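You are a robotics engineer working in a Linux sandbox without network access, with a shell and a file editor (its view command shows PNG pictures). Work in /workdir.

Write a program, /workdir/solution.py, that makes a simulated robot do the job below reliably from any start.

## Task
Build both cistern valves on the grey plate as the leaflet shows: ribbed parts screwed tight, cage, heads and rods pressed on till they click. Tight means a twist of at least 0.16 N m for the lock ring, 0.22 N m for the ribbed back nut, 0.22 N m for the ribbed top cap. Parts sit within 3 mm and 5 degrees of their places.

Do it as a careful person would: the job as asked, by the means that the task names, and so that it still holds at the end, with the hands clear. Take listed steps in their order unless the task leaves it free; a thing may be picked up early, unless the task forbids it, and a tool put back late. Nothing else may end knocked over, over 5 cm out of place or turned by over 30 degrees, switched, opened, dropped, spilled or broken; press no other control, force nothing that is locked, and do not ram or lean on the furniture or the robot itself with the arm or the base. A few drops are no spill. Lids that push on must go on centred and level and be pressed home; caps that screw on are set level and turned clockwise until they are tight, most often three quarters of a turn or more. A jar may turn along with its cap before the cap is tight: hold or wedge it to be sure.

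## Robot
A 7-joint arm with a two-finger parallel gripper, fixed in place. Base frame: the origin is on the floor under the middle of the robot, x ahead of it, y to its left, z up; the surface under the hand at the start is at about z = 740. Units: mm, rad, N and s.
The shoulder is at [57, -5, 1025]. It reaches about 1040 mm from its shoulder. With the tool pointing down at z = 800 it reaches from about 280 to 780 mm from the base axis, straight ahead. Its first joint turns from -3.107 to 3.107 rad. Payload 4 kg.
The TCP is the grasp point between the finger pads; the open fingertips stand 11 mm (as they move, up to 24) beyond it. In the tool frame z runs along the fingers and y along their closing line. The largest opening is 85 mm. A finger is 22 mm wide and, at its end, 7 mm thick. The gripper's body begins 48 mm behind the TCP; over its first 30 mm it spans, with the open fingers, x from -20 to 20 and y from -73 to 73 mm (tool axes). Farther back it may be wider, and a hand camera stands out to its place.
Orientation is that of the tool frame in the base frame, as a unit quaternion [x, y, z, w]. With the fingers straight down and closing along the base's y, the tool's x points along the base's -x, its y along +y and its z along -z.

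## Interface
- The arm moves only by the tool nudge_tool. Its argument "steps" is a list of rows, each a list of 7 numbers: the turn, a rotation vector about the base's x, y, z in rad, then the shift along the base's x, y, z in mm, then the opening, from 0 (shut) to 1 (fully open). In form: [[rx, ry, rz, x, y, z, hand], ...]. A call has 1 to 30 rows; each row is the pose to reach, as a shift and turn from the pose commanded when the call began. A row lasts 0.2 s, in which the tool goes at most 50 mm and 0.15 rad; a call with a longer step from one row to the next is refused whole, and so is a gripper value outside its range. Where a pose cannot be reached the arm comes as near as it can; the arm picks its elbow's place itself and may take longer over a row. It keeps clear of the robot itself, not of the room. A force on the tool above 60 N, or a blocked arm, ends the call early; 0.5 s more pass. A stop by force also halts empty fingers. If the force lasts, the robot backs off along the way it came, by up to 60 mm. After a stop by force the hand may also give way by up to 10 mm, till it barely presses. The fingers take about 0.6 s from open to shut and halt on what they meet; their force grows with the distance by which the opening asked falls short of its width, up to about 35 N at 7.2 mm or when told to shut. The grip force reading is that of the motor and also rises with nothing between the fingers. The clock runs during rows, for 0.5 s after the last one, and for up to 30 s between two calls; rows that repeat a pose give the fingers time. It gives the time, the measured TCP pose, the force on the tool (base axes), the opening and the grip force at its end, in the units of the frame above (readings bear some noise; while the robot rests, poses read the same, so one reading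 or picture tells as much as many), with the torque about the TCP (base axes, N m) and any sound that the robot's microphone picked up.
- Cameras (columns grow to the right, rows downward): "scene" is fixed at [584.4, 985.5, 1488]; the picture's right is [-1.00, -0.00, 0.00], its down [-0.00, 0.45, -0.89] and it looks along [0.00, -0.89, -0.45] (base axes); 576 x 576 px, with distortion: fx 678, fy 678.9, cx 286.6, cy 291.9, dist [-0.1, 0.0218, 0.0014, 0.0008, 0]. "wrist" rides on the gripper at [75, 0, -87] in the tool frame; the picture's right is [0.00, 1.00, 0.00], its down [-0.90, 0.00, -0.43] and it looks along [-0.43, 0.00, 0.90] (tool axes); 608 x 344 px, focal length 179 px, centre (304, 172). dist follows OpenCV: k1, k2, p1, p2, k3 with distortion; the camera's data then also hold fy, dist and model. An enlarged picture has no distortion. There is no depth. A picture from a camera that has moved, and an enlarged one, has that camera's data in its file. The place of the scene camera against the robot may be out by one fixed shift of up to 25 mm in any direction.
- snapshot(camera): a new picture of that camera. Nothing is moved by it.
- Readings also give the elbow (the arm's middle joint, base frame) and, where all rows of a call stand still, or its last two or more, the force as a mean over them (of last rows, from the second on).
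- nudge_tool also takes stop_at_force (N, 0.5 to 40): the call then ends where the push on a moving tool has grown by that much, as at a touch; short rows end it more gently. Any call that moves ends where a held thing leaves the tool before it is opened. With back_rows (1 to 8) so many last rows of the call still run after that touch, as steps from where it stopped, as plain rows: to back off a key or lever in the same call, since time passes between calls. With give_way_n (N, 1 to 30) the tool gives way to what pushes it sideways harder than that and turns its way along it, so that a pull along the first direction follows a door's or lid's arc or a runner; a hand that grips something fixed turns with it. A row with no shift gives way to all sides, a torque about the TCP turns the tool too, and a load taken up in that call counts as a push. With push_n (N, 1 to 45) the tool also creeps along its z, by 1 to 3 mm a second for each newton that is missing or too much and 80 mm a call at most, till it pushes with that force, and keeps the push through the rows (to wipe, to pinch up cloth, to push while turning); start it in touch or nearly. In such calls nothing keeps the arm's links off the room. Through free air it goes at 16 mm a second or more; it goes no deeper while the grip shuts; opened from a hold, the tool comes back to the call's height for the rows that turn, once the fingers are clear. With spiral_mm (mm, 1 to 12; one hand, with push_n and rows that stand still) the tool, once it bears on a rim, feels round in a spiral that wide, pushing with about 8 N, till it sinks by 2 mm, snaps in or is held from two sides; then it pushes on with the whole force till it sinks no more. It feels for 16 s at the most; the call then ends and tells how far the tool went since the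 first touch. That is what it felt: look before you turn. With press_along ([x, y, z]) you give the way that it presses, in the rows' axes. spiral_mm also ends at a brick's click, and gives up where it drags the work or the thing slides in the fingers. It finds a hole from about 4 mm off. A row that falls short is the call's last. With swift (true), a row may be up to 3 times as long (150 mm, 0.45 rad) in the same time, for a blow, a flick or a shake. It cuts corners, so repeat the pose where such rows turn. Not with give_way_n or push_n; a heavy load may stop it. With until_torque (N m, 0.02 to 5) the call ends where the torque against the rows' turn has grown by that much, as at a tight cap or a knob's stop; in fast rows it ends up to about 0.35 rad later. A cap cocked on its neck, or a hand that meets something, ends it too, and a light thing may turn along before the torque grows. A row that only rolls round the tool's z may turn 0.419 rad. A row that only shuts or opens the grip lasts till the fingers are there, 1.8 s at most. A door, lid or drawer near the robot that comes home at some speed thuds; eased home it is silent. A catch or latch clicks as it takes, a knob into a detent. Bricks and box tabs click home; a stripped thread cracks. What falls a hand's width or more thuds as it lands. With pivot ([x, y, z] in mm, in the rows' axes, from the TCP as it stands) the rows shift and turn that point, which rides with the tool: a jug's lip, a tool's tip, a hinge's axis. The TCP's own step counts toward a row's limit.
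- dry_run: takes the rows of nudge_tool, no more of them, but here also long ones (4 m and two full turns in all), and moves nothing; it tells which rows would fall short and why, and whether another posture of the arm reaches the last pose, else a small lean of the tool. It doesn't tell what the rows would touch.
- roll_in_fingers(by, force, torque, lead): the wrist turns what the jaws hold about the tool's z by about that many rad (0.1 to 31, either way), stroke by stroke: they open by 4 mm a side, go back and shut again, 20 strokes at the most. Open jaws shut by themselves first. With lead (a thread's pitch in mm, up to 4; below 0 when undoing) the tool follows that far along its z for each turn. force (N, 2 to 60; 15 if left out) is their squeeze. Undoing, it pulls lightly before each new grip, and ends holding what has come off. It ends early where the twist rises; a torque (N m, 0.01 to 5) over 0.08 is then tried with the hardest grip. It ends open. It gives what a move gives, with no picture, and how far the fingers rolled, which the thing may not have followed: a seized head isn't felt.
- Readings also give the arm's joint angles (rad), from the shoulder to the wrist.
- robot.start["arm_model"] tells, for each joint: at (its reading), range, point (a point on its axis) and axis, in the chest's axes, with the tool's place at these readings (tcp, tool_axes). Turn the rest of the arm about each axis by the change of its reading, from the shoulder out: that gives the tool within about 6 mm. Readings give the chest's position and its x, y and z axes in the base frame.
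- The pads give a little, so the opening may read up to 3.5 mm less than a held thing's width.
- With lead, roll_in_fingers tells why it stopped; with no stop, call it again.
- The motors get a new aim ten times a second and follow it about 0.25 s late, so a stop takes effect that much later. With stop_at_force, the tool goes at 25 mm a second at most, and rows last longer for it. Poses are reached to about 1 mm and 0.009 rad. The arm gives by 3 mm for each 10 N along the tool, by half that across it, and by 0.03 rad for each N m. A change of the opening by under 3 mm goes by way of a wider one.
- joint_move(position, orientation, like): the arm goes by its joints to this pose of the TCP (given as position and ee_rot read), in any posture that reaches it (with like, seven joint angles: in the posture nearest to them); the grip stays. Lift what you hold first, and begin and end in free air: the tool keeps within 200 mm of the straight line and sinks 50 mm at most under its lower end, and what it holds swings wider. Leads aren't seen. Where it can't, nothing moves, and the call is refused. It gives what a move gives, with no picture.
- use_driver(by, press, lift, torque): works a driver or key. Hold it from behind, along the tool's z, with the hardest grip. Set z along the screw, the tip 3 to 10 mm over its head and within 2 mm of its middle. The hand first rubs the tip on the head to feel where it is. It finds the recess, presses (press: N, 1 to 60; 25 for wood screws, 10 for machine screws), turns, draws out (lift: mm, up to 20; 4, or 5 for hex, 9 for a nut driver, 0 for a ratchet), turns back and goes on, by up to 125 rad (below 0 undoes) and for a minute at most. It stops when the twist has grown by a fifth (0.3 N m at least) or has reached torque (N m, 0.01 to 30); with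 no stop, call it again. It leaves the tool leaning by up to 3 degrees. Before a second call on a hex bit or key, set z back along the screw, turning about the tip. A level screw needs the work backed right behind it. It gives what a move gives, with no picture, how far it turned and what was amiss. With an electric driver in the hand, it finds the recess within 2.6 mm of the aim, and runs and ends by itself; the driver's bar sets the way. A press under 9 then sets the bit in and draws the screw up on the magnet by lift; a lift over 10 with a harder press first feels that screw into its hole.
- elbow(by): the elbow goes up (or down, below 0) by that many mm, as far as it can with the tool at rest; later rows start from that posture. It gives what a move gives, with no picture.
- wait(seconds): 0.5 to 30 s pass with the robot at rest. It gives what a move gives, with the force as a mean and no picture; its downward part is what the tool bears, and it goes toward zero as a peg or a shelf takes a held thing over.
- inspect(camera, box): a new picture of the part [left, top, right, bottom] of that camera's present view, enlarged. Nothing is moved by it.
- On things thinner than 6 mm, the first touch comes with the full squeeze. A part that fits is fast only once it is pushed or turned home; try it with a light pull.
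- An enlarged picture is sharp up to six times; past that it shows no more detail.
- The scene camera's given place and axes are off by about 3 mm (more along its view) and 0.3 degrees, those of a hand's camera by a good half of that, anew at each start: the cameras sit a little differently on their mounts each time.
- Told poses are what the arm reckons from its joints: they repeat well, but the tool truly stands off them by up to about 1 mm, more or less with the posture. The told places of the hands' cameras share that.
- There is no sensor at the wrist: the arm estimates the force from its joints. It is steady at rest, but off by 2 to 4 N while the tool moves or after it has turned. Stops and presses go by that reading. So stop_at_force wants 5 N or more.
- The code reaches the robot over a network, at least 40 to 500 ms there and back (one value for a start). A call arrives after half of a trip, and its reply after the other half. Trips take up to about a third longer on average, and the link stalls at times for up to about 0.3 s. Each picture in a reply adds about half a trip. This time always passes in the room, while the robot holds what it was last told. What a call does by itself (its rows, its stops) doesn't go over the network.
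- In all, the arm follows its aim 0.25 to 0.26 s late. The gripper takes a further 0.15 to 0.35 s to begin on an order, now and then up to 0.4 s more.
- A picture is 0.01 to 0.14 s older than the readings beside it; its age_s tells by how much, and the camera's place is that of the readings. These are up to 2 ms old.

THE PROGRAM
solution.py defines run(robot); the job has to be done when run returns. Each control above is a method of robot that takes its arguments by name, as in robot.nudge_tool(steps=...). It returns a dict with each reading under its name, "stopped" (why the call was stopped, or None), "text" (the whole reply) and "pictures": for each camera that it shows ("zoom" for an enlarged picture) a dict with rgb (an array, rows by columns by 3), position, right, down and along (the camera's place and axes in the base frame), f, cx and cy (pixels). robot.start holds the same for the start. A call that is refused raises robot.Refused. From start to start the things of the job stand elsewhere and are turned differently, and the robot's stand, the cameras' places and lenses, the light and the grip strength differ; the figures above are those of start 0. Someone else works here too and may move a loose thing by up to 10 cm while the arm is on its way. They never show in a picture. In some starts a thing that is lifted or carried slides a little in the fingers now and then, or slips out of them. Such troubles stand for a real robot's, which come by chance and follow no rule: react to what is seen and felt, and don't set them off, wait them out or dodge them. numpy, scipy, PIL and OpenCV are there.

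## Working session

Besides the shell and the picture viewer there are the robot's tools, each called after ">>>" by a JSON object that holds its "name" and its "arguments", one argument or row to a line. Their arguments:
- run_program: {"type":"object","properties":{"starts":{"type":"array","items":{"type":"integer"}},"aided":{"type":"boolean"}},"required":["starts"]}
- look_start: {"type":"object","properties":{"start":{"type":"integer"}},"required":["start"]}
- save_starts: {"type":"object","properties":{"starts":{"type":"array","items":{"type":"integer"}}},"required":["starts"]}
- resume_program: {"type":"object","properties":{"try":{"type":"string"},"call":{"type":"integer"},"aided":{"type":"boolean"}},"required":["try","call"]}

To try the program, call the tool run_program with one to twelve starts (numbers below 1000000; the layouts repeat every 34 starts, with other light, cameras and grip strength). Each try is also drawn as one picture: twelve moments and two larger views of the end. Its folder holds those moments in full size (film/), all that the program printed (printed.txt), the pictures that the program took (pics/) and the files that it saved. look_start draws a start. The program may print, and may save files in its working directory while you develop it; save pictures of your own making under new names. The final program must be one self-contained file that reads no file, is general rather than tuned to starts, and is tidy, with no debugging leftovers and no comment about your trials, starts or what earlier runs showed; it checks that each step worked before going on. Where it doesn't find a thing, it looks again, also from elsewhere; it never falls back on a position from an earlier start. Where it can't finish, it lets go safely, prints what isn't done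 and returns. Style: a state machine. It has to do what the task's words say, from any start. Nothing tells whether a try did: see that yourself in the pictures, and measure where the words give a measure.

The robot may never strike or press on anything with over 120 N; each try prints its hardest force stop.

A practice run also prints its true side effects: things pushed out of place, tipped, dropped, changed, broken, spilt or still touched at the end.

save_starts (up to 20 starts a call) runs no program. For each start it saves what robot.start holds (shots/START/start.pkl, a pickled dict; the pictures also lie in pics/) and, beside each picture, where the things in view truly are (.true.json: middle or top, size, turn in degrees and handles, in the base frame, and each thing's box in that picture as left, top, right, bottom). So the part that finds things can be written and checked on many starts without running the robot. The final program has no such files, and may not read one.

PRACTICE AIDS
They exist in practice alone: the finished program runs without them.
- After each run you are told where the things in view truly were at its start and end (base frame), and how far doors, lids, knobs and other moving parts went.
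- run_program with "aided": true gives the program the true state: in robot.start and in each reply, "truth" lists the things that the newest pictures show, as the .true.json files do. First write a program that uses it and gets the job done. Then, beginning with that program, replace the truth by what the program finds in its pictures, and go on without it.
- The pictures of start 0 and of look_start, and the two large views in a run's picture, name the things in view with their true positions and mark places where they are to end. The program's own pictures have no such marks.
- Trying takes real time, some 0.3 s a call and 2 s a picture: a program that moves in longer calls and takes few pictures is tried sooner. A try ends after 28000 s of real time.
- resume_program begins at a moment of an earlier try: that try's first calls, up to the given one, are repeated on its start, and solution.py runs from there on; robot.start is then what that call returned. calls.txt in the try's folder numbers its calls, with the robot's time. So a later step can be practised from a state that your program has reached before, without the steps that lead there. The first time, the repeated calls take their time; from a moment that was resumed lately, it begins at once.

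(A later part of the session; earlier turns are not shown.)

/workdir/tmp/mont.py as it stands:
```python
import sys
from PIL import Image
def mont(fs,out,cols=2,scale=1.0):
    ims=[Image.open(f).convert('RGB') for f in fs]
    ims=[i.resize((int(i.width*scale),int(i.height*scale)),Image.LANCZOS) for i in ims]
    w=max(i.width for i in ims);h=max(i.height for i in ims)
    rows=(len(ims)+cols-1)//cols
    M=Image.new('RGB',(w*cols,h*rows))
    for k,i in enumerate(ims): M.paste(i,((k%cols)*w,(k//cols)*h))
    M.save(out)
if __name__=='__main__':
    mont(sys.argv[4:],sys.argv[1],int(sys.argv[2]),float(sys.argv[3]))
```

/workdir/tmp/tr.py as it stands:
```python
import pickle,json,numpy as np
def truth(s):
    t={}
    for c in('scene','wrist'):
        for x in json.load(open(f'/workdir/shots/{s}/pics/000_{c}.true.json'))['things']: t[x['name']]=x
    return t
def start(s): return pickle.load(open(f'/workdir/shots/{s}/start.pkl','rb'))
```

View /workdir/tmp/a.png

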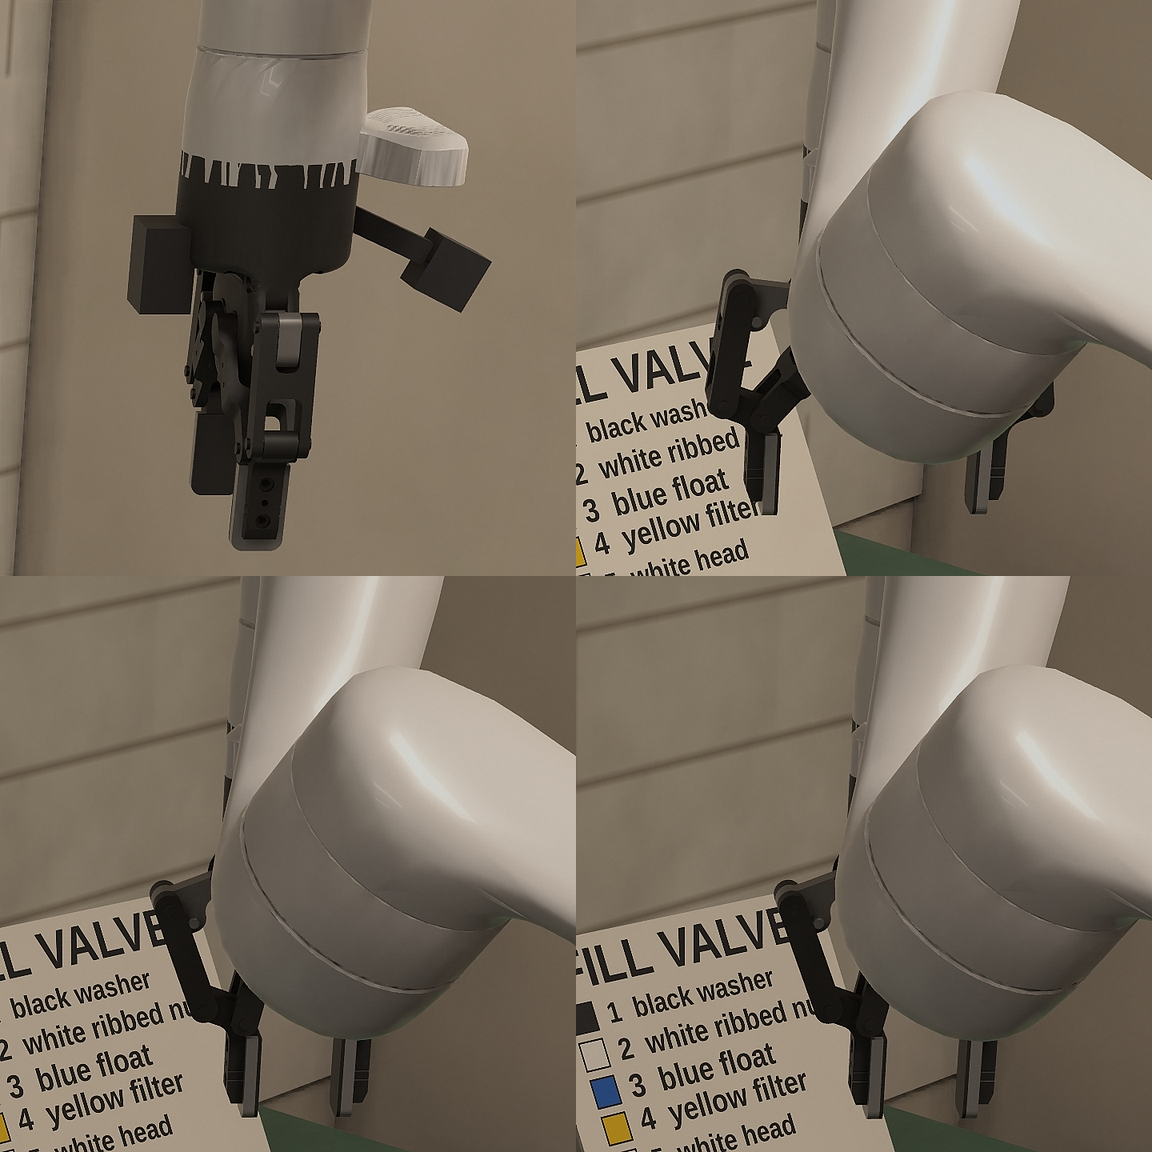

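```bash
cd /workdir
cat > dev/base0.py <<'E'
import numpy as np, json, time, pickle
from scipy.spatial.transform import Rotation as Rot
np.set_printoptions(suppress=True,linewidth=200)
SH=np.array([60.,0.])
def wrap(a): return (a+np.pi)%(2*np.pi)-np.pi
def bearing(p): return np.arctan2(p[1],p[0]-60)
def toolR(az,tilt=0.0):
    c,s=np.cos(az),np.sin(az)
    h=np.array([c,s,0.]);up=np.array([0,0,1.])
    z=np.sin(tilt)*h-np.cos(tilt)*up; x=np.cos(tilt)*h+np.sin(tilt)*up
    return np.column_stack([x,np.cross(z,x),z])
CAM=np.array([75,0,-87.]); CAMR=np.array([[0,1,0],[-.903,0,-.43],[-.43,0,.903]]).T
class Arm:
    def __init__(s,robot):
        s.robot=robot; s.take(robot.start if 'position' in robot.start else robot.wait(seconds=0.5)); s.hand=1.0; s.shots=[]; s.quiet=False
    def take(s,r):
        s.last=r; s.p=np.array(r['position'],float); s.R=Rot.from_quat(r['ee_rot']).as_matrix(); s.q=np.array(r['joint angles'])
        y=s.R[:,1]; s.az=np.arctan2(y[0],-y[1]); s.tilt=np.arctan2(s.R[2,0],-s.R[2,2]); return r
    def show(s,tag,r,extra=''):
        known=('stopped','text','time_s','position','ee_rot','force','ft_torque','grip_width','grasp_force','joint angles','elbow','chest position','chest axes','pictures','truth',"joints allow a turn about the tool's z of")
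        if not s.quiet: print(tag,s.p,extra,'q',s.q.round(2),'F',r['force'],'T',r['ft_torque'],'w',r['grip_width'],r['grasp_force'],r['stopped'],'t',r['time_s'],{k:v for k,v in r.items() if k not in known})
    def path(s,poses,**kw):
        t=time.time()
        for i in range(0,len(poses),30):
            rows=[[*Rot.from_matrix(R@s.R.T).as_rotvec().tolist(),*(p-s.p).tolist(),s.hand] for p,R in poses[i:i+30]]
            r=s.take(s.robot.nudge_tool(steps=rows,**kw))
            if r['stopped']: break
        p,R=poses[-1]
        s.show('go',r,f"err {np.round(s.p-p,1)} {np.round(Rot.from_matrix(R@s.R.T).as_rotvec(),3)} n{len(poses)} {time.time()-t:.1f}s")
        return r
    def go(s,p,az=None,tilt=None,hand=None,step=45,arc=False,**kw):
        p=np.asarray(p,float); az=s.az if az is None else az; tilt=s.tilt if tilt is None else tilt
        if hand is not None: s.hand=hand
        b0,b1=bearing(s.p),bearing(p); a0=b0+wrap(s.az-b0); a1=b1+wrap(az-b1)
        r0,r1=np.linalg.norm(s.p[:2]-SH),np.linalg.norm(p[:2]-SH)
        L=np.linalg.norm([r1-r0,max(r0,r1)*(b1-b0),p[2]-s.p[2]])
        n=int(max(1,np.ceil(L/step),np.ceil(np.hypot(a1-a0,tilt-s.tilt)/0.13)))
        poses=[]
        for k in np.arange(1,n+1)/n:
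            q=s.p+(p-s.p)*k
            if arc:
                b=b0+(b1-b0)*k; q[:2]=SH+(r0+(r1-r0)*k)*np.array([np.cos(b),np.sin(b)])
            poses.append((q,toolR(a0+(a1-a0)*k,s.tilt+(tilt-s.tilt)*k)))
        return s.path(poses,**kw)
    def grip(s,h):
        s.hand=h; r=s.take(s.robot.nudge_tool(steps=[[0,0,0,0,0,0,h]])); s.show('grip',r); return r
    def zoom(s,P,rad,cam='wrist',tag=''):
        if cam=='wrist':
            C=s.p+s.R@CAM; A=s.R@CAMR; f,cx,cy,W,H=179.4,304,172,608,344
        else:
            if not hasattr(s,'sc'): s.sc=s.robot.start.get('pictures',{}).get('scene') or s.robot.snapshot(camera='scene')['pictures']['scene']
            c=s.sc; C=c['position'];A=np.column_stack([c['right'],c['down'],c['along']]);f,cx,cy,W,H=c['f'],c['cx'],c['cy'],576,576
        v=A.T@(np.asarray(P)-C); u=f*v[:2]/v[2]+[cx,cy]; h=min(H/2,max(H/12,f*rad/v[2]*np.linalg.norm(v)/v[2])); w=h*W/H
        u=np.clip(u,[w,h],[W-w,H-h])
        b=[int(u[0]-w),int(u[1]-h),int(u[0]+w),int(u[1]+h)]
        r=s.robot.inspect(camera=cam,box=b); z=dict(r['pictures']['zoom'])
        z.update(tag=tag,P=np.array(P),tcp=s.p,R=s.R,truth=r.get('truth'),w=s.last['grip_width']); s.shots.append(z); s.seen=r.get('truth')
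        return z
    def save(s): pickle.dump(s.shots,open('shots.pkl','wb'))
E
cat dev/base0.py > solution.py; cat >> solution.py <<'E'
def run(robot):
    a=Arm(robot)
    T={t['name']:t for t in robot.start['truth']}
    a.go([500,150,1150],0,0,arc=True)
    a.zoom(a.p+[0,0,90],130,'scene',tag='hand')
    a.go(a.p,np.pi/2,0)
    a.zoom(a.p+[0,0,90],130,'scene',tag='hand')
    a.go(a.p,np.pi/2,0.25)
    a.zoom(a.p+[0,0,90],130,'scene',tag='hand')
    a.grip(0.45)
    a.zoom(a.p+[0,0,90],130,'scene',tag='hand')
    a.grip(1)
    items=[(n,np.array(t['centre']),max(t['size'])*0.62+3) for n,t in T.items()]
    items+=[('plate',np.array([520,-320,780.]),115)]
    items.sort(key=lambda x:-bearing(x[1]))
    for n,P,rad in items:
        b=bearing(P); r=np.linalg.norm(P[:2]-SH)
        for view,tilt in ((0.85,0.85),(0.0,0.2)) if r<760 else ((0.85,0.85),(0.3,0.5)):
            d=np.array([np.sin(view)*np.cos(b),np.sin(view)*np.sin(b),-np.cos(view)])
            R=toolR(b,tilt); p=P-d*150-R@CAM
            p=p+d*(930-p[2])/d[2]
            a.go(p,b,tilt,arc=True)
            if n=='plate' or n=='lock ring':
                a.go(p,b,tilt);a.go(p,b,tilt)
            a.zoom(P,rad,tag=n)
        if n=='plate':
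            for da in (-2.5,-1.3,1.3,2.5):
                a.go([520,-320,950],b+da,0); a.zoom(P,rad,tag=n)
    a.save()
E
```

```text
(no output)
```

>>> {"name": "run_program", "arguments": {
  "starts": [0],
  "aided": true
}}

```text
start 0: the program ran to its end; ended at 124 s after 93 calls; force stops 0; side effects: none; picture: runs/004_start0/film.png
truly, at the start (base frame, mm): flush seal middle [728.0, -267.0, 747.0], turned -31.0 degrees; overflow pipe middle [532.0, -157.0, 807.0], turned 49.0 degrees; weight ring middle [828.0, 34.0, 746.0], turned 113.0 degrees; yellow float middle [449.0, -137.0, 758.0], turned 77.0 degrees; rubber washer middle [560.0, -448.0, 744.0], turned -164.0 degrees; blue float middle [336.0, -304.0, 764.0], turned 171.0 degrees; inlet filter middle [186.0, -562.0, 758.0], turned -175.0 degrees; diaphragm plug middle [217.0, -519.0, 751.0], turned -55.0 degrees; valve cage middle [839.0, -227.0, 796.0], turned 45.0 degrees; lock ring middle [663.0, -113.0, 749.0], turned 167.0 degrees; rod head middle [893.0, -159.0, 758.0], turned 116.0 degrees; green push rod middle [674.0, -381.0, 768.0], turned -2.0 degrees; orange push rod middle [333.0, -668.0, 768.0], turned 141.0 degrees; ribbed back nut middle [192.0, -413.0, 748.0], turned 9.0 degrees; inlet head middle [430.0, -238.0, 764.0], turned 70.0 degrees; ribbed top cap middle [426.0, -461.0, 748.0], turned -170.0 degrees
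truly, at the end (base frame, mm): flush seal middle [728.0, -267.0, 747.0], turned -31.0 degrees; overflow pipe middle [532.0, -157.0, 807.0], turned 49.0 degrees; weight ring middle [828.0, 34.0, 746.0], turned 113.0 degrees; yellow float middle [449.0, -137.0, 758.0], turned 77.0 degrees; rubber washer middle [560.0, -448.0, 744.0], turned -164.0 degrees; blue float middle [336.0, -304.0, 764.0], turned 171.0 degrees; inlet filter middle [186.0, -562.0, 758.0], turned -175.0 degrees; diaphragm plug middle [217.0, -519.0, 751.0], turned -55.0 degrees; valve cage middle [839.0, -227.0, 796.0], turned 45.0 degrees; lock ring middle [663.0, -113.0, 749.0], turned 167.0 degrees; rod head middle [893.0, -159.0, 758.0], turned 116.0 degrees; green push rod middle [674.0, -381.0, 768.0], turned -2.0 degrees; orange push rod middle [333.0, -668.0, 768.0], turned 141.0 degrees; ribbed back nut middle [192.0, -413.0, 748.0], turned 9.0 degrees; inlet head middle [430.0, -238.0, 764.0], turned 70.0 degrees; ribbed top cap middle [426.0, -461.0, 748.0], turned -170.0 degrees
1.49] F [3.7, -0.5, 2.5] T [0.1, 0.25, 0.17] w 84.8 0.1 None t 103.9 {'out of reach, approached as far as the arm can': 'row 4 (row 4: joint 4 at its end (1 is at the shoulder); short by 17.0 mm and 0.122 rad)'}
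go [ 390.6 -417.5  929.2] err [-0.4 -0.5 -0.8] [-0.006 -0.001 -0.002] n5 1.4s q [-1.59  1.14 -1.65  1.58 -1.84 -1.52  2.22] F [3.9, 0.7, 2.2] T [-0.13, 0.37, 0.26] w 84.8 0.1 None t 106.2 {}
go [ 228.4 -395.   931.2] err [ 8.2 -2.9  1.2] [-0.032 -0.008 -0.016] n6 1.7s q [-2.1   1.08 -1.76  2.53 -1.17 -1.36  1.34] F [4.7, -0.7, 1.1] T [0.14, 0.29, -0.12] w 84.8 0.0 None t 108.4 {'out of reach, approached as far as the arm can': 'row 6 (row 6: joint 4 at its end (1 is at the shoulder); short by 9.0 mm and 0.035 rad)'}
go [ 312.5 -616.3  928.4] err [ 0.8 -0.3 -1.6] [-0.005 -0.001 -0.001] n6 1.8s q [-1.61  1.15 -1.4   1.01 -1.91 -1.48  2.58] F [3.0, -0.5, 2.5] T [0.06, 0.29, 0.28] w 84.8 0.1 None t 111.0 {}
go [ 173.5 -320.   930.2] err [  79.2 -212.6    0.2] [-0.251 -0.092 -0.033] n13 2.2s q [-2.41  0.75 -1.87  2.53 -1.62 -1.    1.5 ] F [3.2, 0.1, 3.0] T [0.09, 0.22, 0.0] w 84.8 0.0 None t 114.0 {'out of reach, approached as far as the arm can': 'row 8 (row 8: joint 4 at its end (1 is at the shoulder); short by 15.0 mm and 0.017 rad)'}
go [ 175.1 -359.5  930.2] err [ 0.2 -0.1  0.2] [-0.005  0.003  0.002] n3 1.1s q [-2.23  0.89 -1.7   2.06 -2.06 -1.26  2.03] F [3.0, 0.4, 3.5] T [-0.03, 0.33, 0.22] w 84.8 0.1 None t 115.7 {}
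go [ 150.9 -293.   930.2] err [ 25.8 -77.8   0.2] [-0.328 -0.109  0.   ] n6 1.2s q [-2.51  0.73 -1.97  2.53 -1.8  -1.01  1.59] F [3.1, 0.2, 2.0] T [0.08, 0.02, 0.02] w 84.8 0.0 None t 117.3 {'out of reach, approached as far as the arm can': 'row 3 (row 3: joint 4 at its end (1 is at the shoulder); short by 5.0 mm and 0.017 rad)'}
go [ 201.2 -464.4  929. ] err [ 0.5  0.8 -1. ] [-0.009  0.006 -0.004] n4 1.2s q [-2.06  0.97 -1.53  1.74 -2.01 -1.32  2.21] F [2.8, -0.3, 2.6] T [0.05, 0.14, 0.17] w 84.8 0.1 None t 119.2 {}
go [ 145.9 -338.5  931.1] err [ 27.6 -78.4   1.1] [-0.235 -0.059 -0.026] n6 1.6s q [-2.57  0.59 -1.75  2.53 -1.55 -0.77  1.49] F [4.4, -0.4, 1.9] T [0.1, 0.23, -0.01] w 84.8 0.1 None t 121.3 {'out of reach, approached as far as the arm can': 'row 4 (row 4: joint 4 at its end (1 is at the shoulder); short by 9.0 mm and 0.035 rad)'}
go [ 174.  -507.8  929.4] err [ 0.3 -0.7 -0.6] [-0.008  0.004 -0.002] n4 1.4s q [-2.06  0.96 -1.44  1.62 -2.04 -1.3   2.3 ] F [4.0, -0.2, 1.5] T [-0.18, 0.32, 0.22] w 84.8 0.0 None t 123.3 {}
```

```bash
cd /workdir; d=$(ls -d runs/*|tail -1); ls $d; cut -c1-200 $d/printed.txt | sed 's/F \[.*w /w /' | tr -s ' '| head -44
```

```text
calls.txt
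film
film.png
pics
printed.txt
shots.pkl
solution.py
go [ 499.9 151. 1150.1] err [-0.1 1. 0.1] [ 0.002 -0.004 0. ] n25 4.1s q [ 0.14 0.4 -0.32 1.05 0.12 1.72 -0.42] w 85.2 0.1 None t 5.7 {}
go [ 500.2 149.2 1149.6] err [ 0.3 -1.8 -0.5] [-0.001 -0.001 -0.003] n13 2.4s q [-0.04 0.44 -0.66 1.04 0.27 1.73 1.04] w 85.2 0.1 None t 9.3 {}
go [ 499.6 150.7 1149.9] err [-0.6 1.5 0.3] [-0.001 -0.001 -0.002] n2 1.0s q [-0.28 0.41 -0.76 1.15 0.04 1.59 1.16] w 85.2 0.0 None t 10.9 {}
grip [ 500. 150. 1149.8] q [-0.28 0.41 -0.75 1.15 0.04 1.59 1.16] w 38.4 0.0 None t 12.6 {'mean force': [3.58, -0.07, 2.11]}
grip [ 500. 150. 1149.8] q [-0.28 0.41 -0.75 1.15 0.04 1.59 1.16] w 84.8 0.1 None t 14.6 {'mean force': [3.62, -0.09, 2.02]}
go [505.2 19.5 929.9] err [-0. -0.2 -0.1] [-0.004 -0.001 0.001] n13 2.7s q [-0.84 0.58 -1.2 2.52 -0.79 -0.78 0.9 ] w 84.8 0.1 None t 18.5 {}
go [712.6 29. 930.3] err [0.3 0.1 0.3] [ 0.005 -0.001 0. ] n5 2.0s q [-0.51 0.86 -1.06 1.51 -1.98 -0.85 2.33] w 84.8 0.0 None t 21.3 {}
go [459.8 -46.4 930.4] err [111. 7.7 0.4] [-0.017 -0.104 -0.067] n9 2.3s q [-1.18 0.59 -1.48 2.53 -1.14 -0.76 1.18] w 84.8 0.1 None t 24.3 {'out of rea
go [459.1 -46.7 931.9] err [110.3 7.4 1.9] [-0.018 -0.104 -0.07 ] n3 1.5s q [-1.19 0.59 -1.49 2.53 -1.14 -0.76 1.18] w 84.8 0.1 None t 25.3 {'out of reac
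go [458.6 -46.4 931.4] err [109.8 7.7 1.4] [-0.018 -0.111 -0.061] n3 0.9s q [-1.18 0.58 -1.48 2.53 -1.16 -0.75 1.19] w 84.8 0.0 None t 26.4 {'out of reach
go [ 607.6 -102.5 930.3] err [-0.1 0.1 0.3] [-0.004 -0.002 -0.003] n5 1.7s q [-0.82 0.93 -1.3 1.49 -2.11 -1.25 2.41] w 84.8 0.0 None t 29.0 {}
go [ 607.4 -102.7 929.5] err [-0.3 -0.1 -0.5] [ 0. 0.005 -0.002] n1 0.8s q [-0.82 0.92 -1.3 1.5 -2.11 -1.24 2.4 ] w 84.8 0.1 None t 29.9 {}
go [ 607.4 -102.7 929.7] err [-0.3 -0.1 -0.3] [ 0. 0.005 -0.002] n1 1.5s q [-0.82 0.92 -1.3 1.5 -2.11 -1.24 2.4 ] w 84.8 0.0 None t 31.0 {}
go [ 589.2 -101. 930.4] err [ 0.1 -0. 0.4] [-0.004 -0.005 0.003] n5 1.8s q [-1.01 0.79 -1.24 2.24 -0.98 -0.82 1.26] w 84.8 0.0 None t 33.6 {}
go [ 783.3 -137.3 930.3] err [0.4 0.7 0.3] [0.005 0.001 0.001] n5 1.8s q [-0.65 1.09 -1.22 1.16 -1.84 -1.07 2.47] w 84.8 0.1 None t 36.2 {}
go [ 583.3 -152.9 929.7] err [-0.2 -0.4 -0.3] [-0.001 0.002 -0.002] n5 1.7s q [-1.13 0.89 -1.34 2.22 -1. -0.92 1.35] w 84.8 0.1 None t 38.7 {}
go [ 743.5 -199.2 930.2] err [ 0.8 -0.3 0.2] [-0.005 -0.003 0.001] n4 1.5s q [-0.8 1.08 -1.27 1.26 -1.81 -1.08 2.4 ] w 84.8 0.1 None t 40.9 {}
go [ 439.6 -121.2 930.7] err [148.3 -44.3 0.7] [-0.032 -0.112 -0.007] n11 2.3s q [-1.38 0.58 -1.49 2.53 -1.17 -0.76 1.2 ] w 84.8 0.0 None t 43.9 {'out of 
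go [ 478.7 -139.1 930.1] err [0. 0.2 0.1] [-0.007 0.004 -0.005] n5 1.6s q [-1.18 0.75 -1.39 1.89 -2.19 -1.08 2.27] w 84.8 0.1 None t 46.3 {}
go [338.4 -95.2 931.2] err [181.3 -61. 1.2] [-0.116 -0.358 -0.009] n8 1.6s q [-1.9 0.43 -1.94 2.53 -1.99 -0.6 1.89] w 84.8 0.0 None t 48.4 {'out of reach,
go [ 396.2 -118.4 929.4] err [ 0.2 -0.1 -0.6] [-0.002 0.004 0.007] n3 1.1s q [-1.39 0.6 -1.51 2.13 -2.27 -0.96 2.22] w 84.8 0.1 None t 50.1 {}
go [ 424.2 -142. 932.5] err [-4.8 5.5 2.5] [-0.048 -0.13 -0.008] n5 2.2s q [-1.49 0.52 -1.49 2.52 -1.21 -0.67 1.24] w 84.8 0.0 None t 53.1 {'out of reac
go [ 675.8 -245.3 928.9] err [ 0. 0.8 -1.1] [-0.001 0.002 -0.004] n7 2.2s q [-0.81 1.08 -1.25 1.04 -2.05 -1.39 2.61] w 84.8 0.1 None t 56.3 {}
go [ 428.4 -226.5 931. ] err [ 7.7 -2.6 1. ] [-0.016 -0.022 -0.004] n6 2.4s q [-1.53 0.77 -1.49 2.53 -1.03 -0.99 1.16] w 84.8 0.0 None t 59.5 {'out of reac
go [ 627. -351.8 929.3] err [ 0.8 -0.4 -0.7] [ 0.001 -0. 0.001] n6 1.9s q [-0.98 1.13 -1.35 1.02 -1.95 -1.46 2.59] w 84.8 0.2 None t 62.4 {}
go [ 351.9 -185.1 930.5] err [ 176.4 -110.8 0.5] [-0.136 -0.216 -0.009] n12 2.8s q [-1.87 0.48 -1.7 2.53 -1.57 -0.62 1.53] w 84.8 0.0 None t 66.2 {'out 
go [ 382.4 -207.7 929.3] err [-0.3 -0.1 -0.7] [ 0.004 -0. 0.002] n4 1.3s q [-1.55 0.7 -1.52 2.06 -2.18 -1.06 2.17] w 84.8 0.0 None t 68.2 {}
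go [ 330.5 -181.7 930.4] err [ 44. -24.1 0.4] [-0.168 -0.245 -0.017] n5 1.3s q [-2.02 0.43 -1.78 2.53 -1.73 -0.55 1.68] w 84.8 0.1 None t 69.9 {'out of re
go [ 330.6 -181.7 931.4] err [ 44.1 -24.1 1.4] [-0.171 -0.247 -0.018] n3 0.9s q [-2.16 0.28 -1.76 2.53 -1.84 -0.35 1.83] w 84.8 0.1 None t 71.1 {'out of r
go [ 330.8 -181.7 932.6] err [ 44.3 -24.1 2.6] [-0.172 -0.247 -0.016] n3 0.8s q [-2.17 0.29 -1.77 2.52 -1.84 -0.36 1.84] w 84.8 0.1 None t 72.1 {'out of r
go [ 473.9 -287.7 929.9] err [ 0.1 0.2 -0.1] [0.001 0.003 0.004] n4 1.9s q [-1.31 0.78 -1.23 1.69 -2.22 -1.09 2.38] w 84.8 0.0 None t 75.0 {}
go [ 473.9 -287.6 929.9] err [ 0.1 0.3 -0.1] [-0. 0.004 -0.004] n1 1.9s q [-1.32 0.78 -1.23 1.69 -2.22 -1.09 2.39] w 84.8 0.1 None t 76.8 {}
go [ 473.8 -288.8 930. ] err [-0. -0.9 0. ] [ 0.001 -0.005 -0.003] n1 0.7s q [-1.31 0.78 -1.23 1.68 -2.23 -1.11 2.4 ] w 84.8 0.1 None t 77.7 {}
go [ 520.2 -319.6 951. ] err [0.2 0.4 1. ] [-0. 0.002 0.002] n20 3.4s q [-0.92 0.75 -0.62 1.2 -2.72 -1.32 0.35] w 85.2 0.1 None t 82.8 {}
go [ 519.5 -320. 949. ] err [-0.5 0. -1. ] [ 0.002 -0.003 -0. ] n10 2.1s q [-1.01 0.83 -0.88 1.19 -2.52 -1.39 1.43] w 84.8 0.2 None t 85.9 {}
go [ 519.3 -318.2 948.8] err [-0.7 1.8 -1.2] [-0.003 0.003 0.59 ] n20 3.5s q [-1.07 1.39 -2.02 1.2 -1.59 -2.05 3.06] w 84.8 0.0 None t 90.7 {'out of re
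go [ 519.3 -318.2 949.2] err [-0.7 1.8 -0.8] [-0.006 0.004 1.79 ] n14 0.9s q [-1.07 1.39 -2.02 1.2 -1.59 -2.05 3.06] w 84.8 0.0 None t 92.0 {'out of rea
go [ 350.6 -248.9 933.2] err [ 32.9 -18. 3.2] [-0.087 -0.118 -0.148] n10 2.3s q [-1.78 1.1 -1.96 2.53 -1.43 -1.31 1.6 ] w 84.8 0.0 None t 95.3 {'out of 
go [ 518.5 -410.3 929.1] err [ 0.4 0.2 -0.9] [-0.009 -0.01 -0.004] n6 1.6s q [-1.27 1.21 -1.61 1.24 -1.78 -1.58 2.42] w 84.8 0.1 None t 97.7 {}
go [ 294.1 -236.8 930.9] err [ 161.5 -156.8 0.9] [-0.205 -0.198 -0.046] n12 2.1s q [-1.86 0.95 -2.01 2.53 -1.68 -1.3 1.47] w 84.8 0.1 None t 100.3 {'out 
go [ 298.6 -261.8 929.9] err [ 0.4 0.6 -0.1] [-0.003 -0.003 0.005] n3 1.0s q [-1.78 1.02 -1.86 2.13 -2. -1.44 1.88] w 85.2 0.0 None t 102.0 {}
go [ 263.2 -237.5 929.8] err [ 36.7 -27.8 -0.2] [-0.26 -0.215 -0.033] n6 1.4s q [-1.96 0.92 -2.05 2.53 -1.78 -1.29 1.49] w 84.8 0.1 None t 103.9 {'out of r
go [ 390.6 -417.5 929.2] err [-0.4 -0.5 -0.8] [-0.006 -0.001 -0.002] n5 1.4s q [-1.59 1.14 -1.65 1.58 -1.84 -1.52 2.22] w 84.8 0.1 None t 106.2 {}
go [ 228.4 -395. 931.2] err [ 8.2 -2.9 1.2] [-0.032 -0.008 -0.016] n6 1.7s q [-2.1 1.08 -1.76 2.53 -1.17 -1.36 1.34] w 84.8 0.0 None t 108.4 {'out of re
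```

```bash
cd /workdir; cat > tmp/rect.py <<'E'
import numpy as np, cv2, pickle
def proj(z,P):
    A=np.column_stack([z['right'],z['down'],z['along']]); v=(P-z['position'])@A
    return v[...,:2]/v[...,2:]*z['f']+[z['cx']-.5,z['cy']-.5]
def rect(z,P,w,z0,z1,s=6,gam=0.75,h=None,base=740,step=10):
    d=P[:2]-z['position'][:2]; d/=np.linalg.norm(d); h=np.array([d[1],-d[0],0]) if h is None else np.array(h,float)
    u,v=np.meshgrid(np.arange(-w*s,w*s)/s,np.arange(z1*s,z0*s,-1)/s)
    Q=np.array([P[0],P[1],base])+u[...,None]*h+v[...,None]*[0,0,1]
    m=proj(z,Q).astype(np.float32); im=cv2.remap(z['rgb'],m[...,0],m[...,1],cv2.INTER_CUBIC)
    im=(255*(im/255.)**gam).astype(np.uint8); ov=im.copy()
    for x in range(-w//step*step+step,w,step): cv2.line(ov,(int((x+w)*s),0),(int((x+w)*s),9999),(0,255,255),1)
    for y in range(z0//step*step+step,z1,step):
        cv2.line(ov,(0,int((z1-y)*s)),(9999,int((z1-y)*s)),(0,255,255),1)
    im=cv2.addWeighted(im,.7,ov,.3,0)
    for y in range(z0//step*step+step,z1,step): cv2.putText(im,str(y),(0,int((z1-y)*s)),0,.4,(255,255,0))
    return im
def sheet(ims,out,W=1600):
    x=y=h=0;M=np.zeros((4000,W,3),np.uint8)
    for im in ims:
        if x+im.shape[1]>W: x=0;y+=h;h=0
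        M[y:y+im.shape[0],x:x+im.shape[1]]=im;x+=im.shape[1]+2;h=max(h,im.shape[0]+2)
    cv2.imwrite(out,M[:y+h,:,::-1])
E
cd tmp; python3 - <<'E'
from rect import *
from tr import *
S=pickle.load(open('../runs/004_start0/shots.pkl','rb'));T=truth(0)
ims=[];seen=set()
for z in S:
    n=z['tag']
    if n in T and n not in seen:
        seen.add(n);t=T[n];r=t['size'][0]/2;H=t['size'][2]
        d=z['P']-z['position'];k=min(1.7,abs(d[2])/np.hypot(d[0],d[1]))
        ims.append(rect(z,z['P'],int(r+7),-int(r*k+5),int(H+r*k+2),s=5))
ims.sort(key=lambda i:-i.shape[0])
sheet(ims,'a.png',1700)
H=[z for z in S if z['tag']=='hand']
sheet([rect(z,z['tcp'],105,-35,200,s=2.5,gam=.5,h=[-1,0,0],base=z['tcp'][2]) for z in (H[0],H[1],H[3])],'b.png',1600)
E
```

```text
(no output)
```

View /workdir/tmp/a.png

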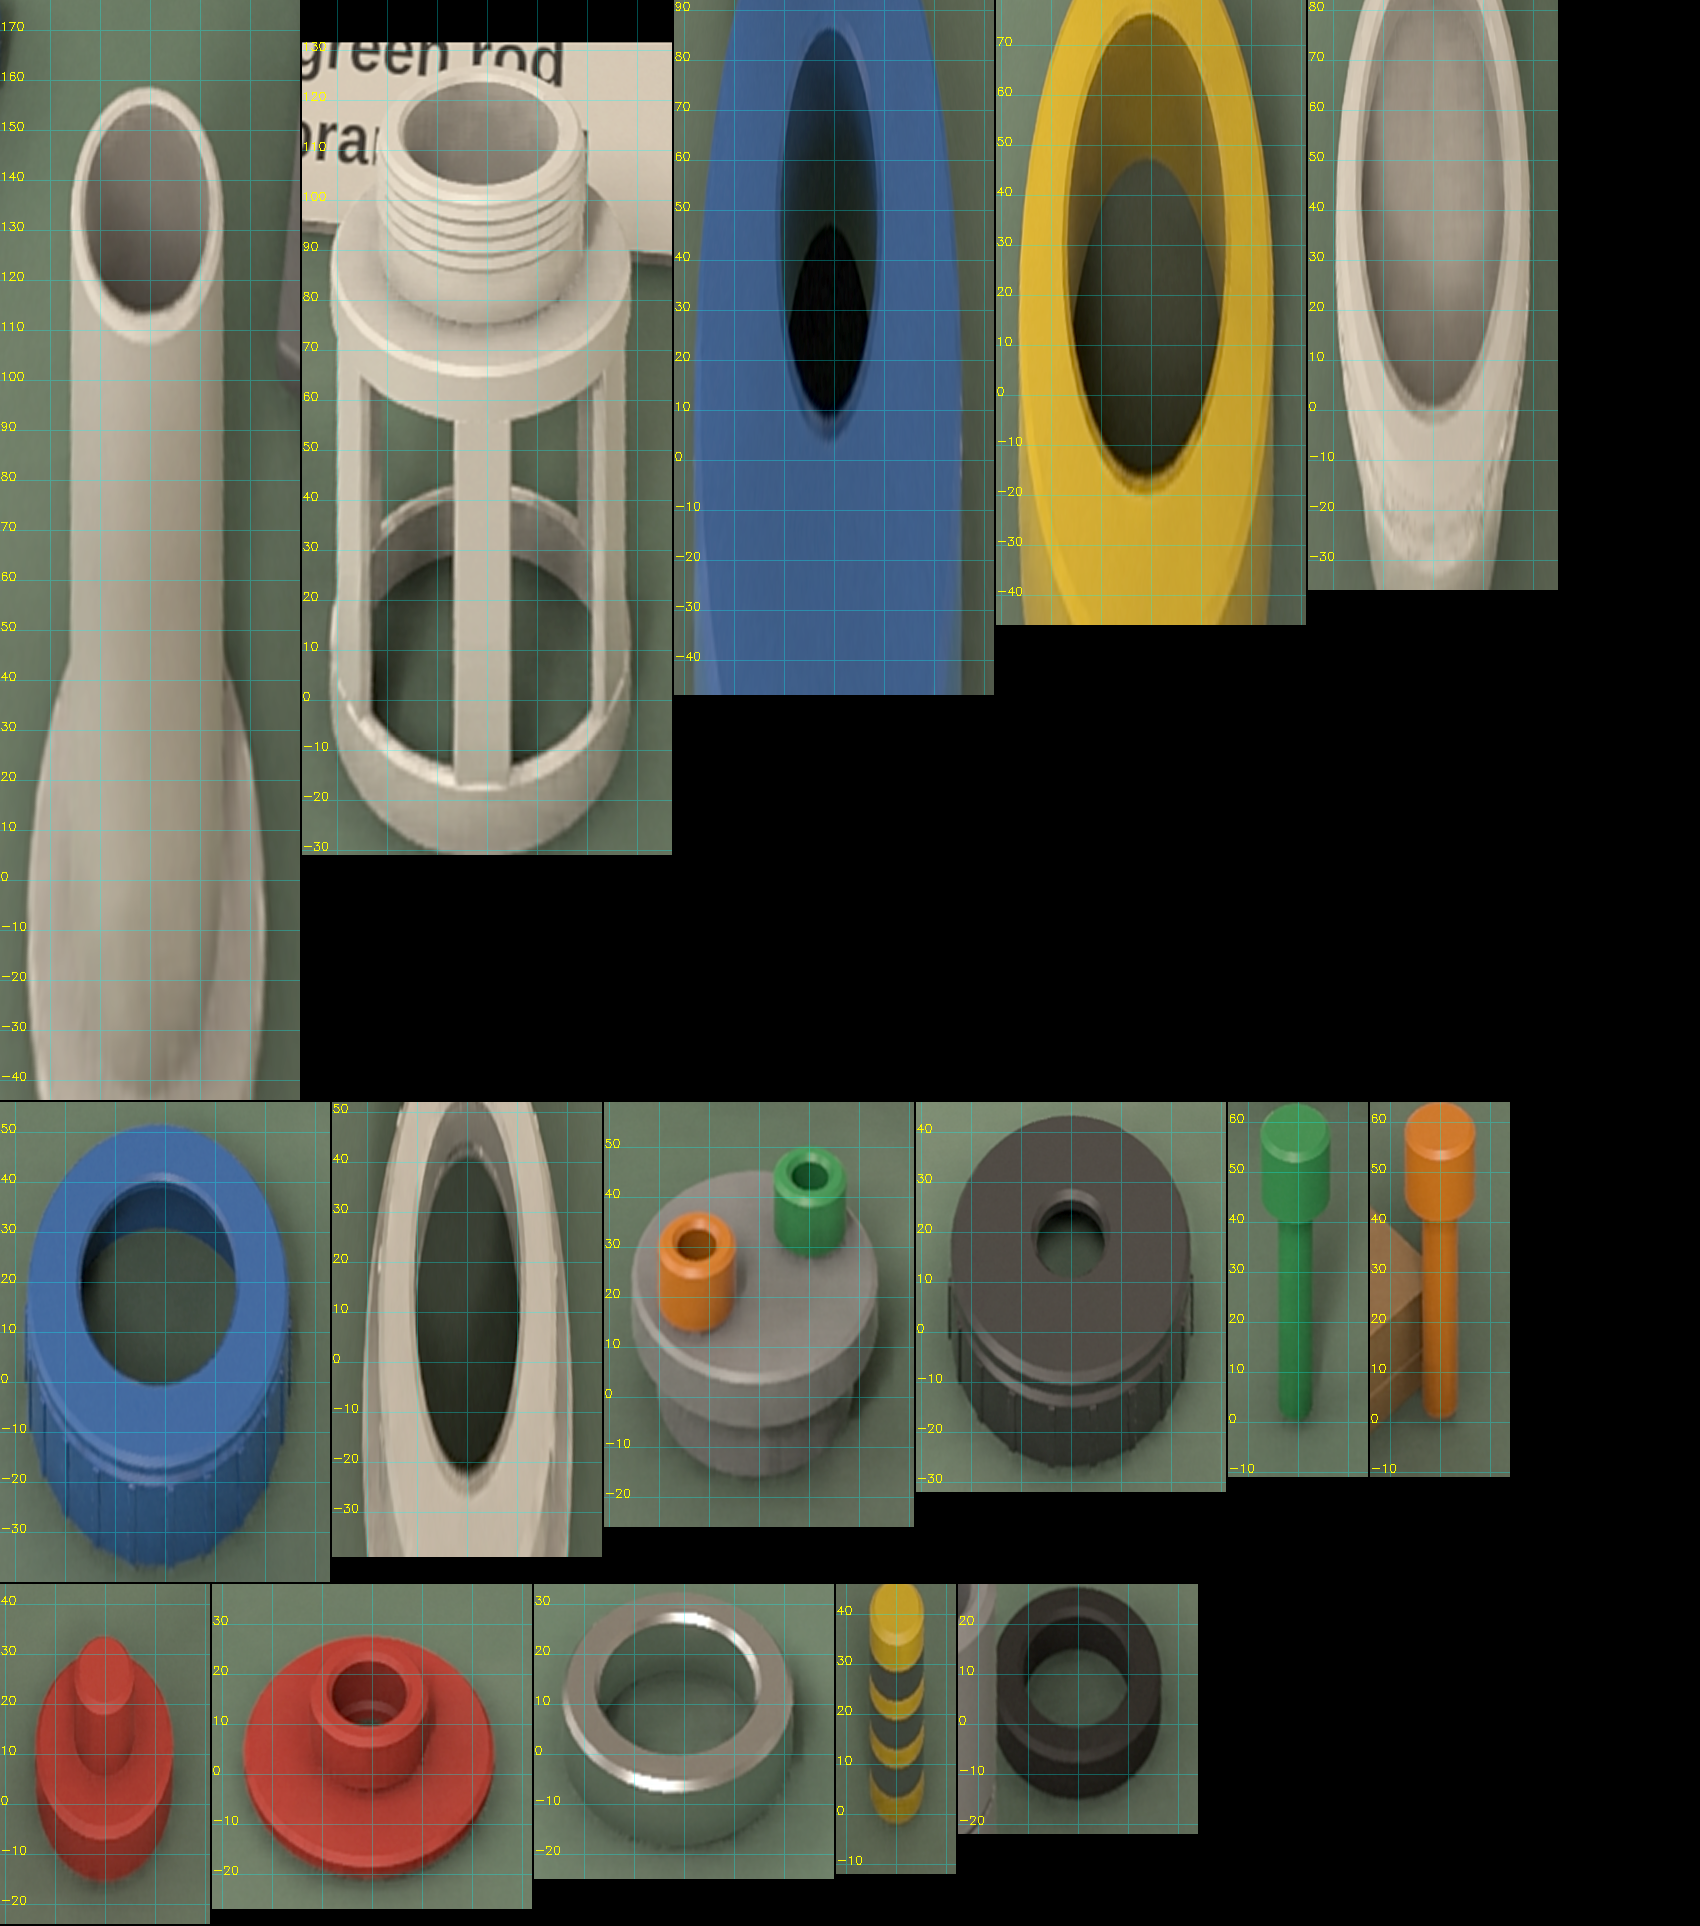

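View /workdir/tmp/b.png

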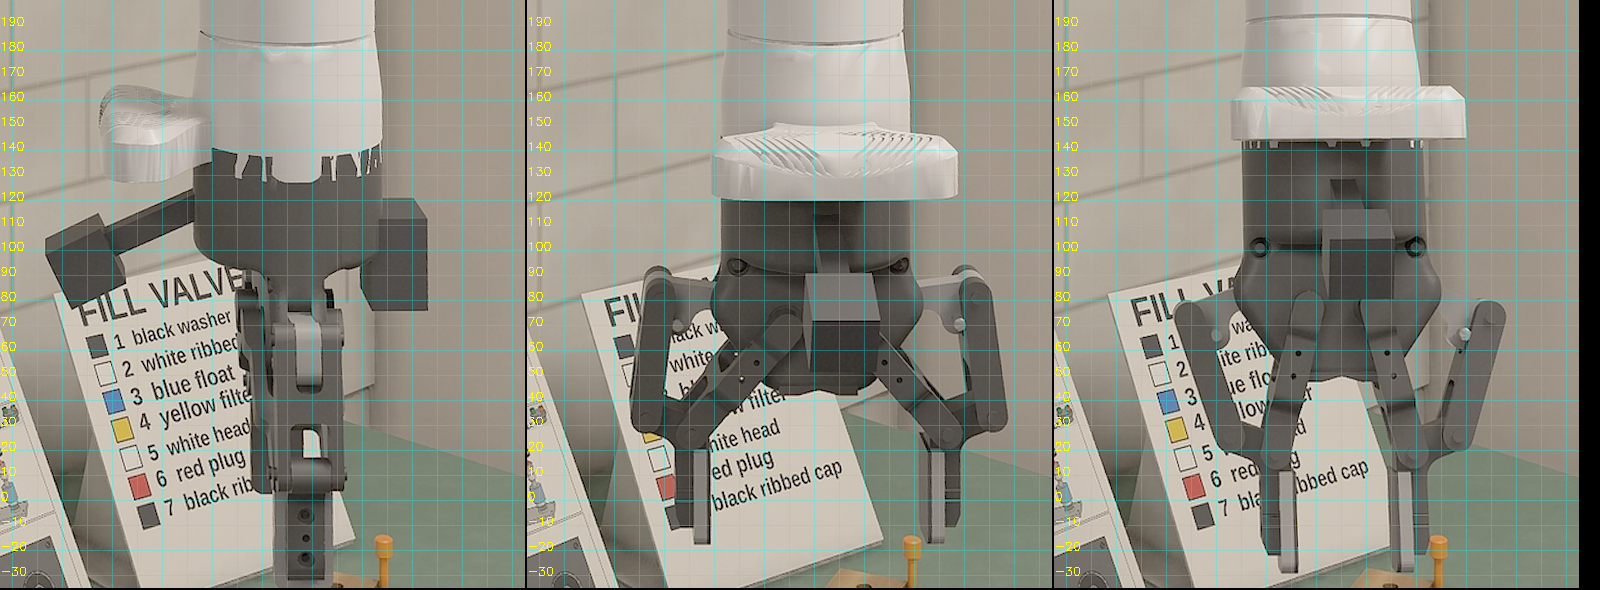

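```bash
cd /workdir
cd tmp; python3 - <<'E'
from rect import *
S=pickle.load(open('../runs/004_start0/shots.pkl','rb'))
P=[z for z in S if z['tag']=='plate']
O=[z for z in S if z['tag'] in('overflow pipe','inlet head')]
sheet([z['rgb'][:,100:508] for z in P[:4]]+[z['rgb'][:,100:508] for z in O],'a.png',1650)
for z in P: print(z['position'],z['f'])
E
```

```text
[ 345.6 -192.2 1046.4] 360.0
[ 520.4 -320.7 1030.6] 351.9
[ 444.6 -322.4 1038.1] 390.6
[ 494.2 -390.7 1036.6] 389.6
[ 592.9 -310.6 1036.8] 388.2
[ 592.8 -310.6 1037. ] 389.6
```

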